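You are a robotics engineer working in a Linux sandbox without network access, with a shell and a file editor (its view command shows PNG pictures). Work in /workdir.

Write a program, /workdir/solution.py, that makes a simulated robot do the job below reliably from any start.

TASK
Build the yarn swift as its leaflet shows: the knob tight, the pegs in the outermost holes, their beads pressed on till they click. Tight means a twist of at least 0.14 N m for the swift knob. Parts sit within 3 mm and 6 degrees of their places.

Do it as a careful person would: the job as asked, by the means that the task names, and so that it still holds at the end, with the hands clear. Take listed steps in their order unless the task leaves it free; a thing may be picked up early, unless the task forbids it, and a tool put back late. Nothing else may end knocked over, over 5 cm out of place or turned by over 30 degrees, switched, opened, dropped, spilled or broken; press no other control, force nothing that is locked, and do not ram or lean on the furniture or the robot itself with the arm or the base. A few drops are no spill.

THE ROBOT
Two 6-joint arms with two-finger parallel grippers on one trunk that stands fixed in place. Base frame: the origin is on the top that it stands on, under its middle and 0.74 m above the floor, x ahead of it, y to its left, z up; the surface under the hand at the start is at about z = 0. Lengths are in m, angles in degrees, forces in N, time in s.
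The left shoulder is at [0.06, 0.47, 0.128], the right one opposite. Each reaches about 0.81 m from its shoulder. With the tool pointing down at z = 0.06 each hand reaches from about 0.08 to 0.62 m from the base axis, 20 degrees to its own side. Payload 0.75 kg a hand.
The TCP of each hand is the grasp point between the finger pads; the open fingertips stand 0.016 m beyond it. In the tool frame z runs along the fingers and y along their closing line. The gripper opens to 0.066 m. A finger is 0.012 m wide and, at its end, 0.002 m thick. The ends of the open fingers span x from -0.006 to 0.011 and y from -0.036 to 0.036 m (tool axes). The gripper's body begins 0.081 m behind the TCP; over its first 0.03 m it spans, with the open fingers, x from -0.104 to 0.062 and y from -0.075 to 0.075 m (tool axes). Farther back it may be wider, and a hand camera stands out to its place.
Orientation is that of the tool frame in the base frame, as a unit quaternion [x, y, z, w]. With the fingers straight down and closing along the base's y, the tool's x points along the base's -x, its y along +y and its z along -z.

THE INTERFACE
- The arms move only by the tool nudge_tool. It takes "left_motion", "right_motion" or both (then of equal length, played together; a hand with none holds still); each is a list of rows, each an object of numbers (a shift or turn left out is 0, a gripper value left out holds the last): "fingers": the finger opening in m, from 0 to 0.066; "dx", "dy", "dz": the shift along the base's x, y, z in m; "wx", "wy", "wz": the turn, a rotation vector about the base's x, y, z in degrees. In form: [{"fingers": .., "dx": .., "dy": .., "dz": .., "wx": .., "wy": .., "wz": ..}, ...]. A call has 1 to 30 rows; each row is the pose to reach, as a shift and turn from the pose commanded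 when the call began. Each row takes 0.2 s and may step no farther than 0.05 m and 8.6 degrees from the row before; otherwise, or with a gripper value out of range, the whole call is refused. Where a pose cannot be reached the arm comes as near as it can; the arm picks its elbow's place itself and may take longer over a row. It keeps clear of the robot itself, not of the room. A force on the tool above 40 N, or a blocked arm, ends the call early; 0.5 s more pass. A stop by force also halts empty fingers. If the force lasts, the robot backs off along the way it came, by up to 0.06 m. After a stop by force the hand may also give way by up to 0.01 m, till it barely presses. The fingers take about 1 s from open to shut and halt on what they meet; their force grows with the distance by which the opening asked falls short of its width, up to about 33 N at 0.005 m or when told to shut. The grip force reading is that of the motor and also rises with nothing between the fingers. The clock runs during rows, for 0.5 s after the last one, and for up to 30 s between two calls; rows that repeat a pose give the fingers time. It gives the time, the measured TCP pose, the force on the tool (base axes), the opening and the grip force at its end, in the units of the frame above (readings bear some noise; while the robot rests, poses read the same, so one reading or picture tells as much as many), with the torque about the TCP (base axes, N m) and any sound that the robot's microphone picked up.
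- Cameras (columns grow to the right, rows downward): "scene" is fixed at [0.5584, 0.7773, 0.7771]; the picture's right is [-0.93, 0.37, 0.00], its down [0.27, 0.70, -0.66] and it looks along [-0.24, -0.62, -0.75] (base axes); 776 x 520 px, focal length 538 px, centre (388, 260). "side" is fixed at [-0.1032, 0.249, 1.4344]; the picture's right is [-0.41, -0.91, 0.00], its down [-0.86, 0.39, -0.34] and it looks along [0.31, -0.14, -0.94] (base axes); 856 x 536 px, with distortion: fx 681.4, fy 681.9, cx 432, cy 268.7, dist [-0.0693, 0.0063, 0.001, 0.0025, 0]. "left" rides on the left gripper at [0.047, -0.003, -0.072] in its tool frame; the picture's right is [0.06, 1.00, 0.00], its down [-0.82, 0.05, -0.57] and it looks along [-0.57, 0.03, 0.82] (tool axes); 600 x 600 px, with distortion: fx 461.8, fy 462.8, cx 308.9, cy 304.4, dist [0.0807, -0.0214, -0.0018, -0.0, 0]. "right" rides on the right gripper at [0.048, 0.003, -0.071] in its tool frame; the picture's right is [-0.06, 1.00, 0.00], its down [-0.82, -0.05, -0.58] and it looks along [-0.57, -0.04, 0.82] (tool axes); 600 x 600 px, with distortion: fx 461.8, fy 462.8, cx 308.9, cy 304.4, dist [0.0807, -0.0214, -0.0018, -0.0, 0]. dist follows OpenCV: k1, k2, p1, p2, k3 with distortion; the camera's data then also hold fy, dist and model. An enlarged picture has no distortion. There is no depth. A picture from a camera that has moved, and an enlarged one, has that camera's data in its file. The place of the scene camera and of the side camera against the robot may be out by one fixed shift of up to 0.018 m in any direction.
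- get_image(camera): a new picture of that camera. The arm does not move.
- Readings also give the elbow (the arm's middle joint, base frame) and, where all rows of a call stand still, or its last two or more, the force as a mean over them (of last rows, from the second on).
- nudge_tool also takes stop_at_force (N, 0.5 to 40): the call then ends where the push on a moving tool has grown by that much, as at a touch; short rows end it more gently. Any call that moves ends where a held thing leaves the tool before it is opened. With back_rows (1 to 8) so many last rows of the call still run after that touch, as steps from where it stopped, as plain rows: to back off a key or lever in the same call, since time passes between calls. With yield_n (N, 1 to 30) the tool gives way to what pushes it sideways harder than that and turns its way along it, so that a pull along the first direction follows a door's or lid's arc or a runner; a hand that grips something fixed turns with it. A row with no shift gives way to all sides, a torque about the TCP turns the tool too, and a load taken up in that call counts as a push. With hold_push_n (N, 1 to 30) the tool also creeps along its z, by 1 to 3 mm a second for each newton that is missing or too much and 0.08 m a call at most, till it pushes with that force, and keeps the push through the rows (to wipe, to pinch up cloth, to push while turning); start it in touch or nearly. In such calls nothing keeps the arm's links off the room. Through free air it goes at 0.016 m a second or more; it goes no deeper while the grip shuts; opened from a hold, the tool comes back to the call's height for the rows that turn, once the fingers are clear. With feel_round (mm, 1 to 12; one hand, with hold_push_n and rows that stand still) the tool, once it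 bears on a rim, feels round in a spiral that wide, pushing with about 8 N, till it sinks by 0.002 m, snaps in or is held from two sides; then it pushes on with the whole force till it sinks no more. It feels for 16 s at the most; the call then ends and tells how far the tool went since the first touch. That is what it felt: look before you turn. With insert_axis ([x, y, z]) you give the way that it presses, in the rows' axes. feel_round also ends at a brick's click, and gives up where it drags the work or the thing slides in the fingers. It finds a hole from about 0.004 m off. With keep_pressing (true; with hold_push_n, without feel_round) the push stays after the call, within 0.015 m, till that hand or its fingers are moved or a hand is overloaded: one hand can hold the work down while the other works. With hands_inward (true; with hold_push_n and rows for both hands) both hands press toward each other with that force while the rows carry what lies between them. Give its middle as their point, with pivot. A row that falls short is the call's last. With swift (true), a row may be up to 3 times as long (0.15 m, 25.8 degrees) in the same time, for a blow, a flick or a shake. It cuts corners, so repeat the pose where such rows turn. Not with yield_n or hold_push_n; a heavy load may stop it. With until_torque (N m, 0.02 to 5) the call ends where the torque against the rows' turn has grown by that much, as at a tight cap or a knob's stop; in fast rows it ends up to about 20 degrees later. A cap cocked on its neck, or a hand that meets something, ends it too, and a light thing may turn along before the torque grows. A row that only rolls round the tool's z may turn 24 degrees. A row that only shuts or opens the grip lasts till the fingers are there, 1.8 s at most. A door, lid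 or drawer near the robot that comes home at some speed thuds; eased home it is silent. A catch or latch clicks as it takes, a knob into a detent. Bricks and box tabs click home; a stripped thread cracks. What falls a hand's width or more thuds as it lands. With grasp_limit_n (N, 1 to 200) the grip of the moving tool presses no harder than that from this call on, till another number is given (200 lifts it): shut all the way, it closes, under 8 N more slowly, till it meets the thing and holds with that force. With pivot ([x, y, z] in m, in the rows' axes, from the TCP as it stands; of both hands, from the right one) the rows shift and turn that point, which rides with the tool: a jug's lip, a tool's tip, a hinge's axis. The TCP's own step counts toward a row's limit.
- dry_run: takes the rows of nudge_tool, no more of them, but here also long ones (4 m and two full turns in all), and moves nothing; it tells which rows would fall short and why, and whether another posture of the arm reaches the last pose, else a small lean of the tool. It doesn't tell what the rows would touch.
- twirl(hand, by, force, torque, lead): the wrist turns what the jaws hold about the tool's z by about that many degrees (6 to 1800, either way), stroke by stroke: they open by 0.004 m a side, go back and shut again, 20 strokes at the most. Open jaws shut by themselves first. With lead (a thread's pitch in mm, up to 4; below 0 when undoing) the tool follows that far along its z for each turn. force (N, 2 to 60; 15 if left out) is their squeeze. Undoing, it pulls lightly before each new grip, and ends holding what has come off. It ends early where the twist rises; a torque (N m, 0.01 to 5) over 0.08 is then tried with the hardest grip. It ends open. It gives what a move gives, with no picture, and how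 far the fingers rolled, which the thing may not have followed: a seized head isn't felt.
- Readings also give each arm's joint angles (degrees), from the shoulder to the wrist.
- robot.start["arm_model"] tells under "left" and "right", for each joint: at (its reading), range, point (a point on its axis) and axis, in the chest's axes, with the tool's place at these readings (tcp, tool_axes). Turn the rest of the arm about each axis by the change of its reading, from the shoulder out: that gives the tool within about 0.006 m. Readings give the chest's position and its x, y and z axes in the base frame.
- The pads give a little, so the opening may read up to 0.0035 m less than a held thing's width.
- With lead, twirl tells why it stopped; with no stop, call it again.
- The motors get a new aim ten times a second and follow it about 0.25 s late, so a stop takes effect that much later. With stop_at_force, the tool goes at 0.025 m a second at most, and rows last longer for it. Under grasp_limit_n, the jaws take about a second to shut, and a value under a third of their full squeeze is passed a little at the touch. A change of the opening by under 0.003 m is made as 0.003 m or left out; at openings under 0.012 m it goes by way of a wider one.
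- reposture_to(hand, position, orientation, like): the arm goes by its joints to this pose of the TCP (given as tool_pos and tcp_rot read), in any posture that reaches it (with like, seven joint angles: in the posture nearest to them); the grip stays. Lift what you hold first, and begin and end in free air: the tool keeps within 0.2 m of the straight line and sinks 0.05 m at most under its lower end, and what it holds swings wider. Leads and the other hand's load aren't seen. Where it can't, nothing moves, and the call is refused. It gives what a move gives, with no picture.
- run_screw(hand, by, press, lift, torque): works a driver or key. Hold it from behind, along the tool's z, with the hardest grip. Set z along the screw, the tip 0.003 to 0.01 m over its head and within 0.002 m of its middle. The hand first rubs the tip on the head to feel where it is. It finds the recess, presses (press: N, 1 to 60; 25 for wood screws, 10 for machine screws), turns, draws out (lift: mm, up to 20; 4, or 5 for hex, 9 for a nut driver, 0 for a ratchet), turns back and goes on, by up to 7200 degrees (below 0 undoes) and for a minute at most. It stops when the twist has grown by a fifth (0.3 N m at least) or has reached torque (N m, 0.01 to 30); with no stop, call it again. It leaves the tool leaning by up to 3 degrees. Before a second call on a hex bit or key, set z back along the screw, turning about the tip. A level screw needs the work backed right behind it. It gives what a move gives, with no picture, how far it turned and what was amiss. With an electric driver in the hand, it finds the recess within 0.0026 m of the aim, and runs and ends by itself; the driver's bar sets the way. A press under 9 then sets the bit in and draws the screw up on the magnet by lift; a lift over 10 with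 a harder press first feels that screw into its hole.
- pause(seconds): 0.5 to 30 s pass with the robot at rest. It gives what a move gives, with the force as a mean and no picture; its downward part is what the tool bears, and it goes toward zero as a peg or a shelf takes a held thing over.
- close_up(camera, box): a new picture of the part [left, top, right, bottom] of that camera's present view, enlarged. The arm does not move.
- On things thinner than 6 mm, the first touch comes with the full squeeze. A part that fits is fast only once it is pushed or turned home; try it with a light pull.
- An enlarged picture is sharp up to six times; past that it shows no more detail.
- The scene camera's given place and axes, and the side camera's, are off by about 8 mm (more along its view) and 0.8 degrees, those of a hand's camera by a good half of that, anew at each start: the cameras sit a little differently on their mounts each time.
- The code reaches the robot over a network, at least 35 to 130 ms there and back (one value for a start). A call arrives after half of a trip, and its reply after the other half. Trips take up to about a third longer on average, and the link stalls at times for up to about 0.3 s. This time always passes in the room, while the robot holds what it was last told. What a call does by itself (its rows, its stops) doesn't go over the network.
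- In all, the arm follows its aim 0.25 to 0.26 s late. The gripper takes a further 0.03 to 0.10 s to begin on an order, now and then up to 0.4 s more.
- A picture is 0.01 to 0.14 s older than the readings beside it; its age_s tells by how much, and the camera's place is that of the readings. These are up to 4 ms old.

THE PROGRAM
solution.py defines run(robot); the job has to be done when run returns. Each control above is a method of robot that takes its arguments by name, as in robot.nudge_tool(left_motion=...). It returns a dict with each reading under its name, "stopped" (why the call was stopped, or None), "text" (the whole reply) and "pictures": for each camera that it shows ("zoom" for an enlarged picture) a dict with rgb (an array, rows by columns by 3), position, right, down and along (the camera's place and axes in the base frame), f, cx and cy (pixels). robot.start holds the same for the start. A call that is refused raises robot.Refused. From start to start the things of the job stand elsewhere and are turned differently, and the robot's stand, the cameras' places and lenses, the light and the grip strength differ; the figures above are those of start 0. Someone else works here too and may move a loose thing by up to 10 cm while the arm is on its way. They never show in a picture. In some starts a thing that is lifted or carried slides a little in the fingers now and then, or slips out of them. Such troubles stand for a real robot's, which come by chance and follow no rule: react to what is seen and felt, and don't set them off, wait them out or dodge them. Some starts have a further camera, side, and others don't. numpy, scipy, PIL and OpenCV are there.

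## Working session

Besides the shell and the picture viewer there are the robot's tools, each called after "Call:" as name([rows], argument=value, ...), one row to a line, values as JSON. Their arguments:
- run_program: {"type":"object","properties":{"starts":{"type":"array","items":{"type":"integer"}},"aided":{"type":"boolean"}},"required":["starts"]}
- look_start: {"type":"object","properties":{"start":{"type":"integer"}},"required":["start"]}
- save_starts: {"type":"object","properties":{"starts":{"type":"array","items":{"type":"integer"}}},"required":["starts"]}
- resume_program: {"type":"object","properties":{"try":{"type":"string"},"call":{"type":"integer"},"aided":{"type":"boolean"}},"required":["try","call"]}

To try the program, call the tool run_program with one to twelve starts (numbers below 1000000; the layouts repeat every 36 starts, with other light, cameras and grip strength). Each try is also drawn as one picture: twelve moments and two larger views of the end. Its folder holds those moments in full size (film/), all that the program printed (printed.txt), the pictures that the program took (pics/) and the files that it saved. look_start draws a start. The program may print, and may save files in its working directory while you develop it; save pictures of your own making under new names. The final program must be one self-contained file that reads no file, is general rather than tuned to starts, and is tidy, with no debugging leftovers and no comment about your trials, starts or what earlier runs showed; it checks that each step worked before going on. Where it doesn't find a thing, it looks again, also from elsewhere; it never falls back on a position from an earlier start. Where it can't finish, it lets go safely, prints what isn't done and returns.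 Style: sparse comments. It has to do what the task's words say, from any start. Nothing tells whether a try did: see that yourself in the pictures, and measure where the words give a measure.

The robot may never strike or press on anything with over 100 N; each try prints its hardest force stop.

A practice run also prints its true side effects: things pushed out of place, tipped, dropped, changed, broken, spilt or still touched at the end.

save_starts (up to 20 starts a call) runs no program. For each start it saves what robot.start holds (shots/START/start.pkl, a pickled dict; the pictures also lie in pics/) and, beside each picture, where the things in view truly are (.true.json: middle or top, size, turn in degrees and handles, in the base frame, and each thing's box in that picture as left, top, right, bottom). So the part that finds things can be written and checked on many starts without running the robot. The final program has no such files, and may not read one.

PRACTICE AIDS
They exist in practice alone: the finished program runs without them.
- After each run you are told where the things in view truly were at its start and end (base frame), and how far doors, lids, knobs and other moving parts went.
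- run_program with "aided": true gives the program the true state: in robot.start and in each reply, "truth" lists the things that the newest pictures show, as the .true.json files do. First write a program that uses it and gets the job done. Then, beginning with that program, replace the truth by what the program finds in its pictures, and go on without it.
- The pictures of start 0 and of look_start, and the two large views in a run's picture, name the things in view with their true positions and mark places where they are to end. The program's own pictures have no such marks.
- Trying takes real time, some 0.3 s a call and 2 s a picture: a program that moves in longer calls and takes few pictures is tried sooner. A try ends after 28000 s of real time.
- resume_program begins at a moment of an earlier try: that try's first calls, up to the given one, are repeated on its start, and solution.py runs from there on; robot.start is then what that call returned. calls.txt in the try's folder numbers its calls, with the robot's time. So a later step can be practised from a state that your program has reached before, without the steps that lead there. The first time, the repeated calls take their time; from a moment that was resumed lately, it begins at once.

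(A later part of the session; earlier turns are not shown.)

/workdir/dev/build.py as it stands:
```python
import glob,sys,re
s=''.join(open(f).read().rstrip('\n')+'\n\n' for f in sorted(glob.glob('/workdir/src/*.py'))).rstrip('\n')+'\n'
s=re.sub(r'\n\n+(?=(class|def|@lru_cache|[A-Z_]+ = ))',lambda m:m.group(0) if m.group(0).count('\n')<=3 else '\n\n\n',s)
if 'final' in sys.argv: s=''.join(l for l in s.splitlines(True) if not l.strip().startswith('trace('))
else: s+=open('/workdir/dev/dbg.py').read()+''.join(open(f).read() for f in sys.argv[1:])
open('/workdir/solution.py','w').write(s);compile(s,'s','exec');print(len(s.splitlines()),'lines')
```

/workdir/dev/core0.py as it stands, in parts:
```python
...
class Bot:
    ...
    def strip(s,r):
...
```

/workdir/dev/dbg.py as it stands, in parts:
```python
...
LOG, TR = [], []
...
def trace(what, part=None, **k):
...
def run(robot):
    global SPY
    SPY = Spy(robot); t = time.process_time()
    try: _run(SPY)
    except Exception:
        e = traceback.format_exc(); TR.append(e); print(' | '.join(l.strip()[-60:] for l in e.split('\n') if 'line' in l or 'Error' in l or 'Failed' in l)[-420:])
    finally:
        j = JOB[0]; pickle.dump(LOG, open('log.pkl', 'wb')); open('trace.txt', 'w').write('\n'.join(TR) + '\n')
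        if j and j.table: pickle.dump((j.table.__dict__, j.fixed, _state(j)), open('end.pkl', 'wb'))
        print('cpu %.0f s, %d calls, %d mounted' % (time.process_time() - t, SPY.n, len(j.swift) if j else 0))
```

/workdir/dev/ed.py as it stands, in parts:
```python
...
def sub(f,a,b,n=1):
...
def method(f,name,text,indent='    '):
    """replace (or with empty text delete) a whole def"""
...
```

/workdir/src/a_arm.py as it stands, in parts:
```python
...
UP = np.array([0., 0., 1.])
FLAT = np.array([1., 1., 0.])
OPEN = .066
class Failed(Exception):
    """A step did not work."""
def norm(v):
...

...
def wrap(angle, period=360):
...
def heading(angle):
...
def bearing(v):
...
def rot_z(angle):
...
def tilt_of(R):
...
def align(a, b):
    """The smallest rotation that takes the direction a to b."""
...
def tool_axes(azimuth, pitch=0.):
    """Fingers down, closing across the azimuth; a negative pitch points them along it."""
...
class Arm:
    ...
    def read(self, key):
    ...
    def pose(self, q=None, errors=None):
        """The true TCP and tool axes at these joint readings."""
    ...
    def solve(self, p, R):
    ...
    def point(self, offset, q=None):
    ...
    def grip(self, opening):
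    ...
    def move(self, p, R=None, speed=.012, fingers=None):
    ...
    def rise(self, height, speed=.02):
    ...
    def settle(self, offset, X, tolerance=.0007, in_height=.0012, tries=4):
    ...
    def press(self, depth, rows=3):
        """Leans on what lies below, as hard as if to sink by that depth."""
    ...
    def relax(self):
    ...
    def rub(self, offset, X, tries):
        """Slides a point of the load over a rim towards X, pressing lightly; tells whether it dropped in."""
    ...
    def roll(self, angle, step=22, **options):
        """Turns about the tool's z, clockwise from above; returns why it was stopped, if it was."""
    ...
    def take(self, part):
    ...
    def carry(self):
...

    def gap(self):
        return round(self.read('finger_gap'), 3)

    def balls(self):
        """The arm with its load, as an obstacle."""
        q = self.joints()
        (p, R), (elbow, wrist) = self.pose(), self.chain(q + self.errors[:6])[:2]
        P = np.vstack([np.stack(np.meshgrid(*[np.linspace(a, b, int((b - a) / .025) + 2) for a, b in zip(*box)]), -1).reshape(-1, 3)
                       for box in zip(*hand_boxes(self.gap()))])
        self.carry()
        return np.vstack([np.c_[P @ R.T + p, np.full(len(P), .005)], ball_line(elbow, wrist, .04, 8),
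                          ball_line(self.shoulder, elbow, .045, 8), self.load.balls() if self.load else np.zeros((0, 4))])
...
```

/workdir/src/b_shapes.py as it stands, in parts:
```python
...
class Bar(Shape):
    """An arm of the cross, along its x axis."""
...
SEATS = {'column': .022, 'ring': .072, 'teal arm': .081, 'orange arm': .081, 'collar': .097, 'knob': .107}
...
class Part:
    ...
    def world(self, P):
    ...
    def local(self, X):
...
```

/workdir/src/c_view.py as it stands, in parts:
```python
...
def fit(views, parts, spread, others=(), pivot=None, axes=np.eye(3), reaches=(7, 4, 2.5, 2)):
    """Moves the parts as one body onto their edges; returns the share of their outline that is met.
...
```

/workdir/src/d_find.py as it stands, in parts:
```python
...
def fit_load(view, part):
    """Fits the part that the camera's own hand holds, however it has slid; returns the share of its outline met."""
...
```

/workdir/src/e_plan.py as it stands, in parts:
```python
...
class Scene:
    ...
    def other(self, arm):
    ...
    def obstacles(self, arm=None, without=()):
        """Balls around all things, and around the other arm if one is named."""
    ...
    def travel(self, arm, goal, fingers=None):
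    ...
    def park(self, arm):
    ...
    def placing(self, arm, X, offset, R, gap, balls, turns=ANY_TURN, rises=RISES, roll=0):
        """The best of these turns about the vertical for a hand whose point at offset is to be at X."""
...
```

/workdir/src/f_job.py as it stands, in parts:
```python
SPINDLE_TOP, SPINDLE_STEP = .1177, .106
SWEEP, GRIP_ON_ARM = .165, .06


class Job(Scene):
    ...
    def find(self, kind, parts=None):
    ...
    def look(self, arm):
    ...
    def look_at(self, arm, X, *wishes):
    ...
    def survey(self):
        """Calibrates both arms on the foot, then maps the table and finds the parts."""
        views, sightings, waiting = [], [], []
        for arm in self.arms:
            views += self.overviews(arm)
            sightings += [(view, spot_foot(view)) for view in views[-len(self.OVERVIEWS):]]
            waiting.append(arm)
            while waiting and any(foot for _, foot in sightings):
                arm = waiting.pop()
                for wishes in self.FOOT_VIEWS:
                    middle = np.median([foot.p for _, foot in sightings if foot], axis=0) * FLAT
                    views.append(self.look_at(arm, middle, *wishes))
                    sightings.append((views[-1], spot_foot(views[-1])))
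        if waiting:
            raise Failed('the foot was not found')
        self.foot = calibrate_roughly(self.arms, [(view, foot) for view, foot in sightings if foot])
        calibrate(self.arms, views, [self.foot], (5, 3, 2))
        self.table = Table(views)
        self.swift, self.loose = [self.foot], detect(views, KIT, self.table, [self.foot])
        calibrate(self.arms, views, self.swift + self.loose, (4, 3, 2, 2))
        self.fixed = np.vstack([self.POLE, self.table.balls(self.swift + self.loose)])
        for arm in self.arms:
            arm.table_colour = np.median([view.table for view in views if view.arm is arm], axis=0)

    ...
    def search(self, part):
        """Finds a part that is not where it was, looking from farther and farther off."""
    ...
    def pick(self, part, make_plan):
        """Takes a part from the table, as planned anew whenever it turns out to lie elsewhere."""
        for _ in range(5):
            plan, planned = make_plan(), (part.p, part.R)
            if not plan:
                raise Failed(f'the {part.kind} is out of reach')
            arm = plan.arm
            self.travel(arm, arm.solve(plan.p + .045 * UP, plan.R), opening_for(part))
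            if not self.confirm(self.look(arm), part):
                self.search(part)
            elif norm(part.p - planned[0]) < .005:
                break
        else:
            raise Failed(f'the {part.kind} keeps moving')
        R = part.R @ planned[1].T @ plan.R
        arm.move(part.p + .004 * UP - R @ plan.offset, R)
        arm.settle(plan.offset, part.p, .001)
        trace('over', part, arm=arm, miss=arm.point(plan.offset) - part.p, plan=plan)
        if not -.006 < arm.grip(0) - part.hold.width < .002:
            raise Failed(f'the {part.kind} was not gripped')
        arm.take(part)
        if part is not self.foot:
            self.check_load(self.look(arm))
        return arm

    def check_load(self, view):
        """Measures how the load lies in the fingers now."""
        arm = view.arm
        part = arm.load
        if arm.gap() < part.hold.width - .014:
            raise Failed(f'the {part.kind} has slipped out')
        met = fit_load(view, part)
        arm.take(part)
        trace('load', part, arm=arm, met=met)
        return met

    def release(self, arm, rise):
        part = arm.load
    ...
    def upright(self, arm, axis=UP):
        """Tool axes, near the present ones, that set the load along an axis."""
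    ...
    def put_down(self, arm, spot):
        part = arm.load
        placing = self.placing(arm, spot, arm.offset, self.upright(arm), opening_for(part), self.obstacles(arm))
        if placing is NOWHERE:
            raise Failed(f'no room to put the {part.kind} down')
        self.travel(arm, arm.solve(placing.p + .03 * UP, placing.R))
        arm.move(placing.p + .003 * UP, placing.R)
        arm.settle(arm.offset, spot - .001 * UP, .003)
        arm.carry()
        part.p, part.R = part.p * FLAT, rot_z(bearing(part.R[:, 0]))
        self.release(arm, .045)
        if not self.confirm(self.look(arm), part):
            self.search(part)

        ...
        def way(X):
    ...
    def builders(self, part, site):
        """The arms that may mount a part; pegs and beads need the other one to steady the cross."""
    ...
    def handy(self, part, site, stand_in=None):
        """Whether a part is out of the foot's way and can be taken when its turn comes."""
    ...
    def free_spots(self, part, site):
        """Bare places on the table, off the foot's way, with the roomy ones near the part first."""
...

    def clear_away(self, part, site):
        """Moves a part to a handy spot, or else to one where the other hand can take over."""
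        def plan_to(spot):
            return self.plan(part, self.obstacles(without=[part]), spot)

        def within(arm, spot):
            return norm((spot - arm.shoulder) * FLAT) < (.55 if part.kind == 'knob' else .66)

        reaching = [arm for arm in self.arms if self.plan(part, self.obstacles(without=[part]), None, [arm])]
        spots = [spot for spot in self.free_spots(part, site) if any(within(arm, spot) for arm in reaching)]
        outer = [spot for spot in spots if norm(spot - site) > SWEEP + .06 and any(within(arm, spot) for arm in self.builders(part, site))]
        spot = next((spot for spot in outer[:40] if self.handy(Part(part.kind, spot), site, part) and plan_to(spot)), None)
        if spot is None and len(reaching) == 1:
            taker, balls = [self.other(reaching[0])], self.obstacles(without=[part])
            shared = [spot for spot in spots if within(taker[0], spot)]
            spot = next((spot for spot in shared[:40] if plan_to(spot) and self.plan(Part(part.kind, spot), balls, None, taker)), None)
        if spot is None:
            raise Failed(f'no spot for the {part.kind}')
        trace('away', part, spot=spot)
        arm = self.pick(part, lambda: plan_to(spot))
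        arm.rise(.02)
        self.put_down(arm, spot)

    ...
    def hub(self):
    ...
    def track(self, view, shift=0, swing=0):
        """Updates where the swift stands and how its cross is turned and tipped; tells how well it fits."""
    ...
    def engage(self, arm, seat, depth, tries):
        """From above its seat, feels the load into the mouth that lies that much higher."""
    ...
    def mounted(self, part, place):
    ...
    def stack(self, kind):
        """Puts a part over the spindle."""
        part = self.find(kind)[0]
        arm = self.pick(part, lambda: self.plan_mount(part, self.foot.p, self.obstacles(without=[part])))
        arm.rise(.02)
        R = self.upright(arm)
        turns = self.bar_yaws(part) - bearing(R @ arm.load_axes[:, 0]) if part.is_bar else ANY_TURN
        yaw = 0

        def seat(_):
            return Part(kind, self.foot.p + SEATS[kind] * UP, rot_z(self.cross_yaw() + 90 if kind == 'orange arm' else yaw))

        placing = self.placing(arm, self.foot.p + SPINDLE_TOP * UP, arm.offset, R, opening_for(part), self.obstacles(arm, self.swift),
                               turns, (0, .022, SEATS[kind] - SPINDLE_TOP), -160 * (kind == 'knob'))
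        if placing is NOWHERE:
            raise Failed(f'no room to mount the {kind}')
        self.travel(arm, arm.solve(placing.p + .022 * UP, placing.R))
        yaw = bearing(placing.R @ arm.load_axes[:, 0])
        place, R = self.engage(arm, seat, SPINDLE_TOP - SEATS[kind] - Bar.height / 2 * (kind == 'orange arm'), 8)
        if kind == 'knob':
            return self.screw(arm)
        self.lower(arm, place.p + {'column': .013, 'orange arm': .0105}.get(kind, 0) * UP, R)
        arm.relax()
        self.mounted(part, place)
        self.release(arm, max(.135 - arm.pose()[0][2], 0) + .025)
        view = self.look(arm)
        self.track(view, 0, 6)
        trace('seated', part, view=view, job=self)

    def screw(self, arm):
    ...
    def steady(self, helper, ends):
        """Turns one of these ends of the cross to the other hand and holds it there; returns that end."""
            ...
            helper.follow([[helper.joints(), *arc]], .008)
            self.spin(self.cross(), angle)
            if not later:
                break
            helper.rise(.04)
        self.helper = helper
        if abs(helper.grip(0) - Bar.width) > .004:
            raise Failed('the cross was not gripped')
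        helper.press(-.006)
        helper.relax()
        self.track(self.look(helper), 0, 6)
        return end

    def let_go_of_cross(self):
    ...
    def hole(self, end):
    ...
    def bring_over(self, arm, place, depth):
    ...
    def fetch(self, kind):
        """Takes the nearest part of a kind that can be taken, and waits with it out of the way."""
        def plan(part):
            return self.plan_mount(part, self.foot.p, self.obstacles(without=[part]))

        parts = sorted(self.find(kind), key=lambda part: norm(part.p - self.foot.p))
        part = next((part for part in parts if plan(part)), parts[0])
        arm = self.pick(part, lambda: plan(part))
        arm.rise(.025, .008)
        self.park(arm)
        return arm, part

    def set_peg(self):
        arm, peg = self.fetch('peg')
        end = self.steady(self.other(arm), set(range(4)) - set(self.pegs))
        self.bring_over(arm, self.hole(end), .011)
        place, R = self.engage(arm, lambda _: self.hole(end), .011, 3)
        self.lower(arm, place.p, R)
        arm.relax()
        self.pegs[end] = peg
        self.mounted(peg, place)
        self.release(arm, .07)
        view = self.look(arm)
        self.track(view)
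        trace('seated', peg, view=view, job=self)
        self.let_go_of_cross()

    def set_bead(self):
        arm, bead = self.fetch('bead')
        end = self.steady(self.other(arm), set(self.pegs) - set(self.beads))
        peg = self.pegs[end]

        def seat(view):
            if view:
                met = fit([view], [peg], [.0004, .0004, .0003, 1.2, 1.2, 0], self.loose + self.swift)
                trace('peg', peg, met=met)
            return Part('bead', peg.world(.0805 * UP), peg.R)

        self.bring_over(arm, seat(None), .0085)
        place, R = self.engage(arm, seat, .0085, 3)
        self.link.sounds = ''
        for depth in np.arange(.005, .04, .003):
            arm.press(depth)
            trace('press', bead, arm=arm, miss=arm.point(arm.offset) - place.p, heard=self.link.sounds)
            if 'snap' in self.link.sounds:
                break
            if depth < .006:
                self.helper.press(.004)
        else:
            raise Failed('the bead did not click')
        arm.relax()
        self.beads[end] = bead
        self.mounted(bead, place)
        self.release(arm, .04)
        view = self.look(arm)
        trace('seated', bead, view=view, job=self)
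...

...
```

```bash
cd /workdir && python3 - <<'EOF'
import sys;sys.path.insert(0,'dev')
from ed import *
method(F,'check_load','''
    def check_load(self, view):
        """Measures how the load lies in the fingers now."""
        arm, part = view.arm, view.arm.load
        if not arm.holds():
            raise Failed(f'the {part.kind} has slipped out')
        met = fit_load(view, part)
        arm.take(part)
        trace('load', part, arm=arm, met=met)
        if met < .7 * part.shape.plain:
            raise Failed(f'the {part.kind} is not seen in the fingers')
''')
sub(A,'''    def gap(self):
        return round(self.read('finger_gap'), 3)
''','''    def gap(self):
        return round(self.read('finger_gap'), 3)

    def holds(self):
        return self.load is not None and .004 < self.gap() < self.load.hold.width + .012

    def slid(self):
        """How far the load has slid from between the pads."""
        hold = self.load.hold
        return norm((self.offset + self.load_axes[:, 2] * hold.height - hold.bite * UP)[self.load.is_bar:])
''')
method(F,'engage','''
    def sight(self, arm, seat):
        """Measures the load and the swift in one picture; returns the place where the load belongs."""
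        view = self.look(arm)
        self.check_load(view)
        if self.track(view, 0, 3) < .5 and self.track(view, .012, 12) < .5:
            raise Failed('the swift is not where it was')
        return seat(view)

    def insert(self, arm, seat, depth, short, tries):
        """Feels the load into a mouth that lies depth above its seat, then slides it to that short of the seat."""
        load = arm.load
        for _ in range(4):
            place = self.sight(arm, seat)
            if load.kind != 'peg' and (arm.slid() > .012 or tilt_of(load.R) > 14):
                break
            X, R = place.world(depth * UP), self.upright(arm, place.R[:, 2])
            if load.kind == 'orange arm':
                R = rot_z(wrap(bearing(place.R[:, 0]) - bearing(R @ arm.load_axes[:, 0]), 180)) @ R
            arm.move(X + .006 * UP - R @ arm.offset, R, .007)
            arm.settle(arm.offset, X + .004 * UP, .0006, .002)
            trace('aim', load, arm=arm, miss=arm.point(arm.offset) - X, X=X)
            if arm.rub(arm.offset, X, tries):
                trace('in', load, arm=arm, miss=arm.point(arm.offset) - X)
                self.lower(arm, place.world(short * UP), R, tries)
                place = self.sight(arm, seat)
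                miss = place.local(load.p) - short * UP
                trace('down', load, miss=miss)
                if max(norm(miss[:2]), miss[2]) < .0035:
                    return place
            trace('missed', load, arm=arm, miss=arm.point(arm.offset) - X)
            arm.move(X + .022 * UP - R @ arm.offset, R, .007)
        raise Failed(f'the {load.kind} would not go on')
''')
method(F,'lower','''
    def lower(self, arm, X, R, tries):
        """Slides the engaged load down to X, working it free where it catches."""
        caught = 0
        while arm.point(arm.offset)[2] > X[2] + .0025 and caught < tries // 2:
            P = arm.point(arm.offset)
            z = max(X[2] - .003, P[2] - (.035 if P[2] < SPINDLE_STEP - .004 else .016))
            arm.move(X * FLAT + z * UP - R @ arm.offset, R, .008)
            P = arm.point(arm.offset)
            trace('lower', arm.load, arm=arm, miss=P - X)
            if P[2] < max(z + .005, X[2] + .0025):
                continue
            caught += 1
            arm.relax()
            if arm.load.kind == 'orange arm' and caught % 2 == 0:
                arm.press(.006)
                for angle in 3, -6, 9, -6:
                    arm.roll(angle, 2)
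            else:
                arm.rub(arm.offset, X * FLAT + P[2] * UP, 4)
''')
method(F,'mounted','''
    def shows(self, view, part, place):
        """Whether the view shows the part at that place on the swift."""
        guess, others = copy(place), [other for other in self.loose + self.swift if other is not part]
        met = fit([view], [guess], [.0005, .0005, .001, *[part.kind == 'peg'] * 2, part.is_bar], others)
        trace('seated', guess, met=met, d=guess.p - place.p)
        return met > place.shape.plain and norm(guess.p - place.p) < .003

    def leave(self, arm, place, rise):
        """Lets go of the load, and counts it as mounted if it is then seen in its place."""
        part, carried = arm.load, self.hub()
        arm.relax()
        self.release(arm, rise)
        part.p, part.R = place.p, place.R
        self.loose.remove(part)
        self.swift.append(part)
        view = self.look(arm)
        self.track(view, .006, 6)
        if not self.shows(view, part, part):
            self.swift.remove(part)
            self.loose.append(part)
            raise Failed(f'the {part.kind} is not in its place')
''')
sub(F,"part, carried = arm.load, self.hub()","part = arm.load")
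sub(F,'''    def shows(self, view, part, place):
        """Whether the view shows the part at that place on the swift."""
        guess, others = copy(place), [other for other in self.loose + self.swift if other is not part]
        met = fit([view], [guess], [.0005, .0005, .001, *[part.kind == 'peg'] * 2, part.is_bar], others)
        trace('seated', guess, met=met, d=guess.p - place.p)
        return met > place.shape.plain and norm(guess.p - place.p) < .003
''','''    def shows(self, view, part):
        """Whether the view shows a part of the swift in its place."""
        guess, others = copy(part), [other for other in self.loose + self.swift if other is not part]
        lean = 1.5 * (part.kind == 'peg')
        met = fit([view], [guess], [.001, .001, .001, lean, lean, part.is_bar], others, reaches=(10, 7, 4, 2.5, 2))
        trace('seated', guess, met=met, d=guess.p - part.p)
        return met > part.shape.plain and abs(guess.p - part.p)[2] < .0035
''')
sub(F,"self.shows(view, part, part)","self.shows(view, part)")
sub(F,'''        place, R = self.engage(arm, seat, SPINDLE_TOP - SEATS[kind] - Bar.height / 2 * (kind == 'orange arm'), 8)
        if kind == 'knob':
            return self.screw(arm)
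        self.lower(arm, place.p + {'column': .013, 'orange arm': .0105}.get(kind, 0) * UP, R)
        arm.relax()
        self.mounted(part, place)
        self.release(arm, max(.135 - arm.pose()[0][2], 0) + .025)
        view = self.look(arm)
        self.track(view, 0, 6)
        trace('seated', part, view=view, job=self)
''','''        depth = SPINDLE_TOP - SEATS[kind] - Bar.height / 2 * (kind == 'orange arm')
        place = self.insert(arm, seat, depth, LET_GO.get(kind, 0), 8)
        if kind == 'knob':
            self.start_thread(arm)
            place.p = place.p + .006 * UP
        self.leave(arm, place, max(.135 - arm.pose()[0][2], 0) + .025)
''')
sub(F,"SWEEP, GRIP_ON_ARM = .165, .06\n","""SWEEP, GRIP_ON_ARM, PLAY = .165, .06, np.radians(2.7)
# How far above their seats some parts are let go.
LET_GO = {'column': .013, 'orange arm': .0105, 'knob': .0076}
""")
method(F,'screw','''
    def start_thread(self, arm):
        """Gives the knob its first turn, and tries it with a light pull."""
        arm.press(.004)
        if arm.roll(162 - arm.command[5], 14, until_torque=.12):
            raise Failed('the knob is cocked')
        arm.relax()
        height = arm.pose()[0][2]
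        arm.press(-.007)
        trace('pull', arm.load, arm=arm, rose=arm.pose()[0] - height * UP)
        if arm.pose()[0][2] > height + .0035:
            raise Failed('the knob has not taken the thread')

    def screw(self):
        """Turns the knob home, stroke by stroke."""
        knob = self.find('knob', self.swift)[0]
        arm = min(self.arms, key=lambda arm: norm(arm.pose()[0] - knob.p) if norm(arm.pose()[0] - knob.p) < .1
                  else norm(arm.shoulder - knob.p))
        offset, idle = UP * (knob.hold.height + knob.hold.bite), []
        q = arm.solve(knob.p + offset + .02 * UP, tool_axes(bearing(knob.p - arm.shoulder)))
        self.travel(arm, np.r_[q[:5], -160], .05)
        for _ in range(12):
            view = self.look(arm)
            if self.track(view, .009, 6) < .5:
                raise Failed('the swift is not where it was')
            met = fit([view], [knob], [0, 0, .001, 0, 0, 0])
            trace('knob', knob, met=met, arm=arm)
            R = align(arm.pose()[1][:, 2], -UP) @ arm.pose()[1]
            arm.move(knob.p + offset, R)
            arm.settle(offset, knob.p, .0006, .002)
            if abs(arm.grip(0) - knob.hold.width) > .005:
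                raise Failed('the knob was not gripped')
            stopped = arm.roll(162 - arm.command[5], 14, until_torque=.12)
            trace('stroke', knob, arm=arm, stopped=stopped)
            if stopped:
                break
            idle.append(arm.read('wrist_torque')[2])
            knob.p = knob.p - .001 * UP
            arm.grip(.05)
            arm.roll(-160 - arm.command[5])
        else:
            raise Failed('the knob does not get tight')
        twist = 0
        for _ in range(6):
            if twist < .2:
                arm.roll(2, 1)
                twist = arm.read('wrist_torque')[2] - np.median(idle or [.15])
                trace('tight', knob, arm=arm)
        arm.relax()
        arm.grip(.05)
        arm.rise(.04)
        knob.p = self.foot.p + SEATS['knob'] * UP
        view = self.look(arm)
        self.track(view, .012, 12)
        if twist < .2 or not self.shows(view, knob):
            raise Failed('the knob is not tight')
''')
sub(F,'''        helper.press(-.006)
        helper.relax()
        self.track(self.look(helper), 0, 6)
        return end
''','''        # Lifting this arm takes up the play, so that the far end does not give way.
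        tipped = self.find('teal arm', self.swift)[0].R[:, 2] @ heading(wanted)
        height = helper.pose()[0][2] + GRIP_ON_ARM * (PLAY - tipped)
        for lift in np.arange(.003, .0091, .0015):
            if helper.pose()[0][2] < height - .0005:
                helper.press(-lift, 2)
        helper.relax()
        trace('lifted', arm=helper, short=height * UP - helper.pose()[0] * UP, tipped=np.degrees(tipped))
        self.track(self.look(helper), 0, 6)
        return end
''')
sub(F,'''        parts = sorted(self.find(kind), key=lambda part: norm(part.p - self.foot.p))
''','''        for arm in self.arms:
            if arm.load:
                self.park(arm)
                return arm, arm.load
        parts = sorted(self.find(kind), key=lambda part: norm(part.p - self.foot.p))
''')
method(F,'set_peg','''
    def set_peg(self):
        arm, peg = self.fetch('peg')
        end = self.steady(self.other(arm), set(range(4)) - set(self.pegs))
        self.bring_over(arm, self.hole(end), .011)
        self.leave(arm, self.insert(arm, lambda _: self.hole(end), .011, 0, 3), .06)
        self.pegs[end] = peg
        self.let_go_of_cross()
''')
method(F,'set_bead','''
    def set_bead(self):
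        arm, bead = self.fetch('bead')
        end = self.steady(self.other(arm), set(self.pegs) - set(self.beads))
        peg = self.pegs[end]

        def seat(view):
            if view:
                met = fit([view], [peg], [.0004, .0004, .0003, 1.2, 1.2, 0], self.loose + self.swift)
                trace('peg', peg, met=met)
            return Part('bead', peg.world(.0805 * UP), peg.R)

        self.bring_over(arm, seat(None), .0085)
        self.link.sounds = ''
        place = self.insert(arm, seat, .0085, .002, 3)
        self.helper.press(.004)
        for depth in np.arange(.008, .04, .003):
            if 'snap' in self.link.sounds or arm.point(arm.offset)[2] < place.p[2] - .014:
                break
            arm.press(depth)
            trace('press', bead, arm=arm, miss=arm.point(arm.offset) - place.p, heard=self.link.sounds.strip(), Fh=self.helper.read('wrist_force'))
        if 'snap' not in self.link.sounds:
            raise Failed('the bead did not click')
        self.leave(arm, place, .04)
        self.beads[end] = bead
        self.let_go_of_cross()
''')
method(F,'build','''
    def recover(self):
        """Brings the hands clear, finds the swift again and sets down what is held, apart from a peg."""
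        for arm in sorted(self.arms, key=lambda arm: arm is self.helper):
            p = arm.pose()[0]
            arm.carry()
            arm.relax()
            if arm is self.helper:
                self.let_go_of_cross()
                continue
            if arm.load in self.swift or not arm.holds():
                arm.load = None
                arm.grip(min(arm.gap() + .014, OPEN))
            over_spindle = norm((p - self.foot.p) * FLAT) < .04
            arm.rise(max(.17 * over_spindle - p[2], .04 * (p[2] < .22)))
        self.find_swift()
        for arm in self.arms:
            if arm.holds() and arm.load.kind != 'peg':
                fit_load(self.look(arm), arm.load)
                arm.take(arm.load)
                self.put_down(arm, self.spot_for(arm.load, self.foot.p, [arm]))
            elif not arm.holds():
                arm.load = None

    def find_swift(self):
        arm = min(self.arms, key=lambda arm: (arm.load is not None, norm(arm.shoulder - self.foot.p)))
        if self.other(arm).load:
            self.park(self.other(arm))
        if self.track(self.look_at(arm, self.hub(), 0, -10, .3), .02, 90) < .5:
            was = self.foot.p
            self.search(self.foot)
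            for part in self.swift[1:]:
                part.p = part.p + self.foot.p - was
            self.track(self.look_at(arm, self.hub(), 0, -10, .3), .009, 90)

    def attempt(self, step, *arguments):
        for tries in range(6):
            try:
                if tries:
                    self.recover()
                return step(*arguments)
            except Failed as failure:
                trace('FAILED ' + str(failure)[:150])
                reason = failure
        raise reason

    def build(self):
        self.survey()
        self.attempt(self.make_room)
        for kind in SEATS:
            self.attempt(self.stack, kind)
        for step in [self.screw] + [self.set_peg] * 4 + [self.set_bead] * 4:
            self.attempt(step)
        for arm in self.arms:
            self.park(arm)
''')
method(F,'clear_away','''
    def spot_for(self, part, site, arms):
        """A handy spot to which one of these arms can bring a part, or else one where the other hand can take over."""
        def within(arms, spot):
            return any(norm((spot - arm.shoulder) * FLAT) < (.55 if part.kind == 'knob' else .66) for arm in arms)

        def can_bring(spot):
            return arms[0].load is part or self.plan(part, balls, spot, arms)

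        balls = self.obstacles(without=[part])
        spots = [spot for spot in self.free_spots(part, site) if within(arms, spot)]
        outer = [spot for spot in spots if norm(spot - site) > SWEEP + .06 and within(self.builders(part, site), spot)]
        for spot in outer[:40]:
            if self.handy(Part(part.kind, spot, rot_z(bearing(part.R[:, 0]))), site, part) and can_bring(spot):
                return spot
        taker = [self.other(arms[0])]
        for spot in [spot for spot in spots if len(arms) == 1 and within(taker, spot)][:40]:
            if can_bring(spot) and self.plan(Part(part.kind, spot), balls, None, taker):
                return spot
        raise Failed(f'no spot for the {part.kind}')

    def clear_away(self, part, site):
        def plan(target, arms):
            return self.plan(part, self.obstacles(without=[part]), target, arms)

        reaching = [arm for arm in self.arms if plan(None, [arm])]
        if not reaching:
            raise Failed(f'the {part.kind} is out of reach')
        spot = self.spot_for(part, site, reaching)
        trace('away', part, spot=spot)
        arm = self.pick(part, lambda: plan(spot, self.arms))
        arm.rise(.02)
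        self.put_down(arm, spot)
''')
sub(F,'''        self.travel(arm, arm.solve(placing.p + .03 * UP, placing.R))
        arm.move(placing.p + .003 * UP, placing.R)
''','''        self.travel(arm, arm.solve(placing.p + .03 * UP, placing.R))
        self.check_load(self.look(arm))
        R = self.upright(arm)
        arm.move(spot + .003 * UP - R @ arm.offset, R)
''')
s=open('/workdir/dev/dbg.py').read()
s=s.replace("print('cpu %.0f s, %d calls, %d mounted' % (time.process_time() - t, SPY.n, len(j.swift) if j else 0))","print('cpu %.0f s, %d calls, %d mounted' % (time.process_time() - t, SPY.n, len(j.swift) if j else 0), [' '.join(l.split()[:1] + l.split()[3:])[:48] for l in TR if 'FAILED' in l][:8])")
s=s.replace("print(' | '.join(l.strip()[-60:] for l in e.split('\\n') if 'line' in l or 'Error' in l or 'Failed' in l)[-420:])","print(' '.join(l.split()[-1] for l in e.split('\\n') if ', line' in l), e.strip().split('\\n')[-1][:200])")
open('/workdir/dev/dbg.py','w').write(s)
EOF
python3 dev/build.py
```

```text
1860 lines
```

Call:
run_program(starts=[1,3,23,10], aided=true)

```text
start 1: the program ran to its end; ended at 86 s after 51 calls; force stops 0; side effects: swift knob is still touched; picture: runs/030_start1/film.png
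truly, at the start (base frame, m): swift foot middle [0.252, 0.006, 0.059], turned 89.0 degrees; turned column middle [0.406, -0.078, 0.025], turned -20.0 degrees; bearing ring middle [0.288, -0.284, 0.005], turned 8.0 degrees; brass collar middle [0.253, -0.229, 0.005], turned 179.0 degrees; teal swift arm middle [0.296, 0.134, 0.008], turned 180.0 degrees; orange swift arm middle [0.153, 0.296, 0.008], turned -20.0 degrees; swift peg middle [0.412, -0.211, 0.054], turned -90.0 degrees; swift peg middle [0.412, -0.261, 0.054], turned -90.0 degrees; swift peg middle [0.412, -0.311, 0.054], turned -90.0 degrees; swift peg middle [0.412, -0.361, 0.054], turned -90.0 degrees; swift knob middle [0.257, -0.133, 0.01], turned -53.0 degrees; peg bead middle [0.267, -0.345, 0.012], turned -6.0 degrees; peg bead middle [0.58, -0.272, 0.012], turned -42.0 degrees; peg bead middle [0.148, -0.345, 0.012], turned 131.0 degrees; peg bead middle [0.314, -0.221, 0.012], turned -97.0 degrees; black two-by-two sloped brick middle [0.348, 0.491, 0.012], turned 89.0 degrees
truly, at the end (base frame, m): swift foot middle [0.252, 0.006, 0.059], turned 89.0 degrees; turned column middle [0.406, -0.078, 0.025], turned -20.0 degrees; bearing ring middle [0.288, -0.284, 0.005], turned 8.0 degrees; brass collar middle [0.253, -0.229, 0.005], turned 179.0 degrees; teal swift arm middle [0.296, 0.134, 0.008], turned 180.0 degrees; orange swift arm middle [0.153, 0.296, 0.008], turned -20.0 degrees; swift peg middle [0.412, -0.211, 0.054], turned -90.0 degrees; swift peg middle [0.412, -0.261, 0.054], turned -90.0 degrees; swift peg middle [0.412, -0.311, 0.054], turned -90.0 degrees; swift peg middle [0.412, -0.361, 0.054], turned -90.0 degrees; swift knob middle [0.257, -0.134, 0.01], turned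 -53.0 degrees; peg bead middle [0.267, -0.345, 0.012], turned -6.0 degrees; peg bead middle [0.58, -0.272, 0.012], turned -42.0 degrees; peg bead middle [0.148, -0.345, 0.012], turned 131.0 degrees; peg bead middle [0.314, -0.221, 0.012], turned -97.0 degrees; peg holder middle [0.412, -0.286, 0.01], turned -90.0 degrees
run run build attempt make_room clear_away pick check_load fit_load between_fingers TypeError: 'module' object is not callable. Did you mean: 'copy.copy(...)'?
cpu 20 s, 51 calls, 1 mounted []

start 3: the program ran to its end; ended at 92 s after 54 calls; force stops 0; side effects: swift column is still touched; picture: runs/030_start3/film.png
truly, at the start (base frame, m): swift foot middle [0.406, 0.052, 0.059], turned -163.0 degrees; turned column middle [0.263, -0.01, 0.025], turned -38.0 degrees; bearing ring middle [0.48, -0.274, 0.005], turned 49.0 degrees; brass collar middle [0.388, -0.086, 0.005], turned 141.0 degrees; teal swift arm middle [0.368, 0.174, 0.008], turned -3.0 degrees; orange swift arm middle [0.271, 0.347, 0.008], turned 1.0 degrees; swift peg middle [0.41, -0.175, 0.054], turned -90.0 degrees; swift peg middle [0.41, -0.225, 0.054], turned -90.0 degrees; swift peg middle [0.41, -0.275, 0.054], turned -90.0 degrees; swift peg middle [0.41, -0.325, 0.054], turned -90.0 degrees; swift knob middle [0.318, -0.482, 0.01], turned 179.0 degrees; peg bead middle [0.29, -0.317, 0.012], turned -125.0 degrees; peg bead middle [0.391, -0.387, 0.012], turned -29.0 degrees; peg bead middle [0.296, -0.088, 0.012], turned -75.0 degrees; peg bead middle [0.276, -0.221, 0.012], turned 133.0 degrees; white two-by-two brick middle [0.416, 0.455, 0.012], turned 87.0 degrees
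truly, at the end (base frame, m): swift foot middle [0.406, 0.052, 0.059], turned -163.0 degrees; turned column middle [0.264, -0.008, 0.025], turned -34.0 degrees; bearing ring middle [0.48, -0.274, 0.005], turned 49.0 degrees; brass collar middle [0.388, -0.086, 0.005], turned 141.0 degrees; teal swift arm middle [0.368, 0.174, 0.008], turned -3.0 degrees; orange swift arm middle [0.271, 0.347, 0.008], turned 1.0 degrees; swift peg middle [0.41, -0.175, 0.054], turned -90.0 degrees; swift peg middle [0.41, -0.225, 0.054], turned -90.0 degrees; swift peg middle [0.41, -0.275, 0.054], turned -90.0 degrees; swift peg middle [0.41, -0.325, 0.054], turned -90.0 degrees; swift knob middle [0.318, -0.482, 0.01], turned 179.0 degrees; peg bead middle [0.29, -0.317, 0.012], turned -125.0 degrees; peg bead middle [0.391, -0.387, 0.012], turned -29.0 degrees; peg bead middle [0.296, -0.088, 0.012], turned -75.0 degrees; peg bead middle [0.276, -0.221, 0.012], turned 133.0 degrees; peg holder middle [0.41, -0.25, 0.01], turned -90.0 degrees
run run build attempt make_room clear_away pick check_load fit_load between_fingers TypeError: 'module' object is not callable. Did you mean: 'copy.copy(...)'?
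cpu 19 s, 54 calls, 1 mounted []

start 23: the program ran to its end; ended at 87 s after 50 calls; force stops 0; side effects: swift bead2 is still touched; picture: runs/030_start23/film.png
truly, at the start (base frame, m): swift foot middle [0.268, 0.061, 0.059], turned -102.0 degrees; turned column middle [0.23, 0.205, 0.025], turned 147.0 degrees; bearing ring middle [0.425, 0.156, 0.005], turned -141.0 degrees; brass collar middle [0.188, -0.265, 0.005], turned 76.0 degrees; teal swift arm middle [0.442, 0.275, 0.008], turned 0.0 degrees; orange swift arm middle [0.449, 0.396, 0.008], turned -173.0 degrees; swift peg middle [0.38, -0.108, 0.054], turned -88.0 degrees; swift peg middle [0.382, -0.158, 0.054], turned -88.0 degrees; swift peg middle [0.384, -0.208, 0.054], turned -88.0 degrees; swift peg middle [0.386, -0.258, 0.054], turned -88.0 degrees; swift knob middle [0.298, -0.371, 0.01], turned 25.0 degrees; peg bead middle [0.273, -0.28, 0.012], turned -29.0 degrees; peg bead middle [0.375, -0.029, 0.012], turned -80.0 degrees; peg bead middle [0.153, 0.023, 0.012], turned -128.0 degrees; peg bead middle [0.538, -0.285, 0.012], turned 52.0 degrees; peg holder middle [0.383, -0.183, 0.01], turned -88.0 degrees
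truly, at the end (base frame, m): swift foot middle [0.268, 0.061, 0.059], turned -102.0 degrees; turned column middle [0.23, 0.205, 0.025], turned 147.0 degrees; bearing ring middle [0.425, 0.156, 0.005], turned -141.0 degrees; brass collar middle [0.188, -0.265, 0.005], turned 76.0 degrees; teal swift arm middle [0.442, 0.275, 0.008], turned 0.0 degrees; orange swift arm middle [0.449, 0.396, 0.008], turned -173.0 degrees; swift peg middle [0.38, -0.108, 0.054], turned -88.0 degrees; swift peg middle [0.382, -0.158, 0.054], turned -88.0 degrees; swift peg middle [0.384, -0.208, 0.054], turned -88.0 degrees; swift peg middle [0.386, -0.258, 0.054], turned -88.0 degrees; swift knob middle [0.298, -0.371, 0.01], turned 25.0 degrees; peg bead middle [0.273, -0.28, 0.012], turned -29.0 degrees; peg bead middle [0.375, -0.029, 0.012], turned -80.0 degrees; peg bead middle [0.153, 0.024, 0.012], turned -128.0 degrees; peg bead middle [0.538, -0.285, 0.012], turned 52.0 degrees; peg holder middle [0.383, -0.183, 0.01], turned -88.0 degrees
run run build attempt make_room clear_away pick check_load fit_load between_fingers TypeError: 'module' object is not callable. Did you mean: 'copy.copy(...)'?
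cpu 20 s, 50 calls, 1 mounted []

start 10: the program ran to its end; ended at 96 s after 58 calls; force stops 0; side effects: swift column is still touched; picture: runs/030_start10/film.png
truly, at the start (base frame, m): swift foot middle [0.252, 0.116, 0.059], turned 63.0 degrees; turned column middle [0.243, -0.016, 0.025], turned 38.0 degrees; bearing ring middle [0.282, -0.259, 0.005], turned 175.0 degrees; brass collar middle [0.146, -0.203, 0.005], turned -26.0 degrees; teal swift arm middle [0.261, 0.268, 0.008], turned 5.0 degrees; orange swift arm middle [0.448, 0.417, 0.008], turned 20.0 degrees; swift peg middle [0.464, 0.027, 0.054], turned -86.0 degrees; swift peg middle [0.467, -0.022, 0.054], turned -86.0 degrees; swift peg middle [0.47, -0.072, 0.054], turned -86.0 degrees; swift peg middle [0.474, -0.122, 0.054], turned -86.0 degrees; swift knob middle [0.25, -0.111, 0.01], turned -84.0 degrees; peg bead middle [0.388, 0.159, 0.012], turned 100.0 degrees; peg bead middle [0.382, -0.089, 0.012], turned 105.0 degrees; peg bead middle [0.17, -0.364, 0.012], turned 113.0 degrees; peg bead middle [0.374, -0.227, 0.012], turned 155.0 degrees; peg holder middle [0.469, -0.047, 0.01], turned -86.0 degrees
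truly, at the end (base frame, m): swift foot middle [0.252, 0.116, 0.059], turned 63.0 degrees; turned column middle [0.186, -0.092, 0.025], turned 39.0 degrees; bearing ring middle [0.282, -0.259, 0.005], turned 175.0 degrees; brass collar middle [0.146, -0.203, 0.005], turned -26.0 degrees; teal swift arm middle [0.261, 0.268, 0.008], turned 5.0 degrees; orange swift arm middle [0.448, 0.417, 0.008], turned 20.0 degrees; swift peg middle [0.464, 0.027, 0.054], turned -86.0 degrees; swift peg middle [0.467, -0.022, 0.054], turned -86.0 degrees; swift peg middle [0.47, -0.072, 0.054], turned -86.0 degrees; swift peg middle [0.474, -0.122, 0.054], turned -86.0 degrees; swift knob middle [0.25, -0.111, 0.01], turned -84.0 degrees; peg bead middle [0.388, 0.159, 0.012], turned 100.0 degrees; peg bead middle [0.382, -0.089, 0.012], turned 105.0 degrees; peg bead middle [0.17, -0.364, 0.012], turned 113.0 degrees; peg bead middle [0.374, -0.227, 0.012], turned 155.0 degrees; peg holder middle [0.469, -0.047, 0.01], turned -86.0 degrees
run run build attempt make_room clear_away pick check_load fit_load between_fingers TypeError: 'module' object is not callable. Did you mean: 'copy.copy(...)'?
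cpu 20 s, 58 calls, 1 mounted []
```

```bash
cd /workdir && cat dev/dbg.py && wc -l src/* && cat dev/build.py dev/ed.py
```

```text
# ---------------- debug tail ----------------
import pickle, time, traceback, sys, copy
np.set_printoptions(precision=4, suppress=True, linewidth=200)
LOG, TR = [], []
KIND={'swift foot':'foot','turned column':'column','bearing ring':'ring','brass collar':'collar','teal swift arm':'teal arm','orange swift arm':'orange arm','swift peg':'peg','swift knob':'knob','peg bead':'bead'}
def _strip(r):
    d = {k: v for k, v in r.items() if k not in ('pictures', 'text')}
    d['pictures'] = {c: {k: v for k, v in p.items() if k != 'rgb'} for c, p in r.get('pictures', {}).items()}
    return d
JOB = [None]
_init = Job.__init__
def _i(s, r):
    _init(s, r); JOB[0] = s
Job.__init__ = _i
def _state(j):
    a = lambda x: None if x is None else np.array(x)
    P = j.swift + j.loose; ix = lambda p: P.index(p) if p in P else None
    return dict(parts=[(p.kind, a(p.p), a(p.R)) for p in P], nswift=len(j.swift), pegs={k: ix(v) for k, v in j.pegs.items()}, beads={k: ix(v) for k, v in j.beads.items()},
                helper=j.helper and j.helper.name, arms={m.name: (a(m.errors), a(m.command), ix(m.load), a(m.offset), a(m.load_axes), a(m.table_colour), m.mount) for m in j.arms})
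class Spy:
    def __init__(s, robot):
        s.r = robot; s.start = robot.start; s.Refused = robot.Refused; s.truth = robot.start.get('truth'); s.n = 0; s.clock = 0
        LOG.append(('start', {}, _strip(robot.start), ''))
    def __getattr__(s, name):
        def f(**kw):
            fr = sys._getframe(1); st = []
            while fr and len(st) < 12:
                st.append(fr.f_code.co_name); fr = fr.f_back
            r = getattr(s.r, name)(**kw); s.n += 1; s.clock = r.get('clock', s.clock)
            if 'truth' in r: s.truth = r['truth']
            d = _strip(r); d['n'] = s.n; d['stack'] = st
            if d['pictures'] and JOB[0]: d['state'] = _state(JOB[0])
            if r.get('stopped') or r.get('heard'): TR.append('%d %s %s %s' % (s.n, st[2:6], r.get('heard') or '', (r.get('stopped') or '')[:100]))
            LOG.append((name, kw, d, '')); return r
        return f
def _f(v):
    if isinstance(v, np.ndarray): return str((v * 1000).round(1).tolist()).replace(' ', '')
    if isinstance(v, float): return '%.2f' % v
    return str(v)[:60]
def trace(what, part=None, **k):
    o = ['%d %.0fs %s' % (SPY.n, SPY.clock, what)]
    if part is not None:
        o.append('%s %s' % (part.kind, _f(part.p)))
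        T = [t for t in SPY.truth or [] if KIND.get(t['name']) == part.kind]
        if T and what in ('confirm', 'gripped', 'load', 'seated', 'found', 'knob', 'track', 'peg'):
            c = part.world(UP * (part.shape.height / 2)); t = min(T, key=lambda t: norm(t['centre'] - c))
            o.append('err%s tilt%d/%.1f' % (_f(c - t['centre']), t['tilt'], tilt_of(part.R)))
    a = k.pop('arm', None)
    if a:
        o.append('%s g%.1f F%s' % (a.name[0], a.read('finger_gap') * 1000, str(a.read('wrist_force')).replace(' ', '')))
        if what in ('stroke', 'tight'): o.append('T%.2f q6 %.1f %s' % (a.read('wrist_torque')[2], a.joints()[5], _f(a.pose()[0])))
        if what in ('gripped', 'load'): o.append('off' + _f(a.offset))
    if 'plan' in k: p = k.pop('plan'); o.append('cost%.1f pitch%.0f' % (p.cost, 180 - tilt_of(p.R)))
    if 'cross' in k:
        c = k.pop('cross')
        if c:
            t = [t for t in SPY.truth or [] if KIND.get(t['name']) == 'teal arm']
            o.append('yaw%.1f tilt%.1f' % (bearing(c[0].R[:, 0]), tilt_of(c[0].R)) + (' (%d,%d)' % (t[0]['yaw'], t[0]['tilt']) if t else ''))
    if 'view' in k:
        v, j = k.pop('view'), k.pop('job'); c = copy.copy(part); oth = [p for p in j.loose + j.swift if p is not part]
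        m = fit([v], [c], [.0005, .0005, .002, 0, 0, 0], oth); o.append('met%.2f d%s match%.2f' % (m, _f(c.p - part.p), v.match(c, np.zeros((1, 3)), oth)[0]))
    TR.append(' '.join(o + ['%s=%s' % (n, _f(v)) for n, v in k.items()]))
_run = run
def run(robot):
    global SPY
    SPY = Spy(robot); t = time.process_time()
    try: _run(SPY)
    except Exception:
        e = traceback.format_exc(); TR.append(e); print(' '.join(l.split()[-1] for l in e.split('\n') if ', line' in l), e.strip().split('\n')[-1][:200])
    finally:
        j = JOB[0]; pickle.dump(LOG, open('log.pkl', 'wb')); open('trace.txt', 'w').write('\n'.join(TR) + '\n')
        if j and j.table: pickle.dump((j.table.__dict__, j.fixed, _state(j)), open('end.pkl', 'wb'))
        print('cpu %.0f s, %d calls, %d mounted' % (time.process_time() - t, SPY.n, len(j.swift) if j else 0), [' '.join(l.split()[:1] + l.split()[3:])[:48] for l in TR if 'FAILED' in l][:8])
  378 src/a_arm.py
  188 src/b_shapes.py
  276 src/c_view.py
  152 src/d_find.py
  132 src/e_plan.py
  656 src/f_job.py
 1782 total
import glob,sys,re
s=''.join(open(f).read().rstrip('\n')+'\n\n' for f in sorted(glob.glob('/workdir/src/*.py'))).rstrip('\n')+'\n'
s=re.sub(r'\n\n+(?=(class|def|@lru_cache|[A-Z_]+ = ))',lambda m:m.group(0) if m.group(0).count('\n')<=3 else '\n\n\n',s)
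if 'final' in sys.argv: s=''.join(l for l in s.splitlines(True) if not l.strip().startswith('trace('))
else: s+=open('/workdir/dev/dbg.py').read()+''.join(open(f).read() for f in sys.argv[1:])
open('/workdir/solution.py','w').write(s);compile(s,'s','exec');print(len(s.splitlines()),'lines')
A,B,C,D,E,F=['/workdir/src/'+n for n in ('a_arm.py','b_shapes.py','c_view.py','d_find.py','e_plan.py','f_job.py')]
def sub(f,a,b,n=1):
    s=open(f).read();assert s.count(a)>=1,(f,a);open(f,'w').write(s.replace(a,b,n))
def method(f,name,text,indent='    '):
    """replace (or with empty text delete) a whole def"""
    import re
    s=open(f).read();m=re.search(r'^%sdef %s\(.*?(?=^%s(def |@|class )|^\S|\Z)'%(indent,name,indent),s,re.S|re.M) if indent else re.search(r'^def %s\(.*?\n(?=^\S|\Z)'%name,s,re.S|re.M)
    assert m,name
    tail=m.group(0)[len(m.group(0).rstrip('\n')):]
    open(f,'w').write(s[:m.start()]+(text.strip('\n')+tail if text else '')+s[m.end():])
```

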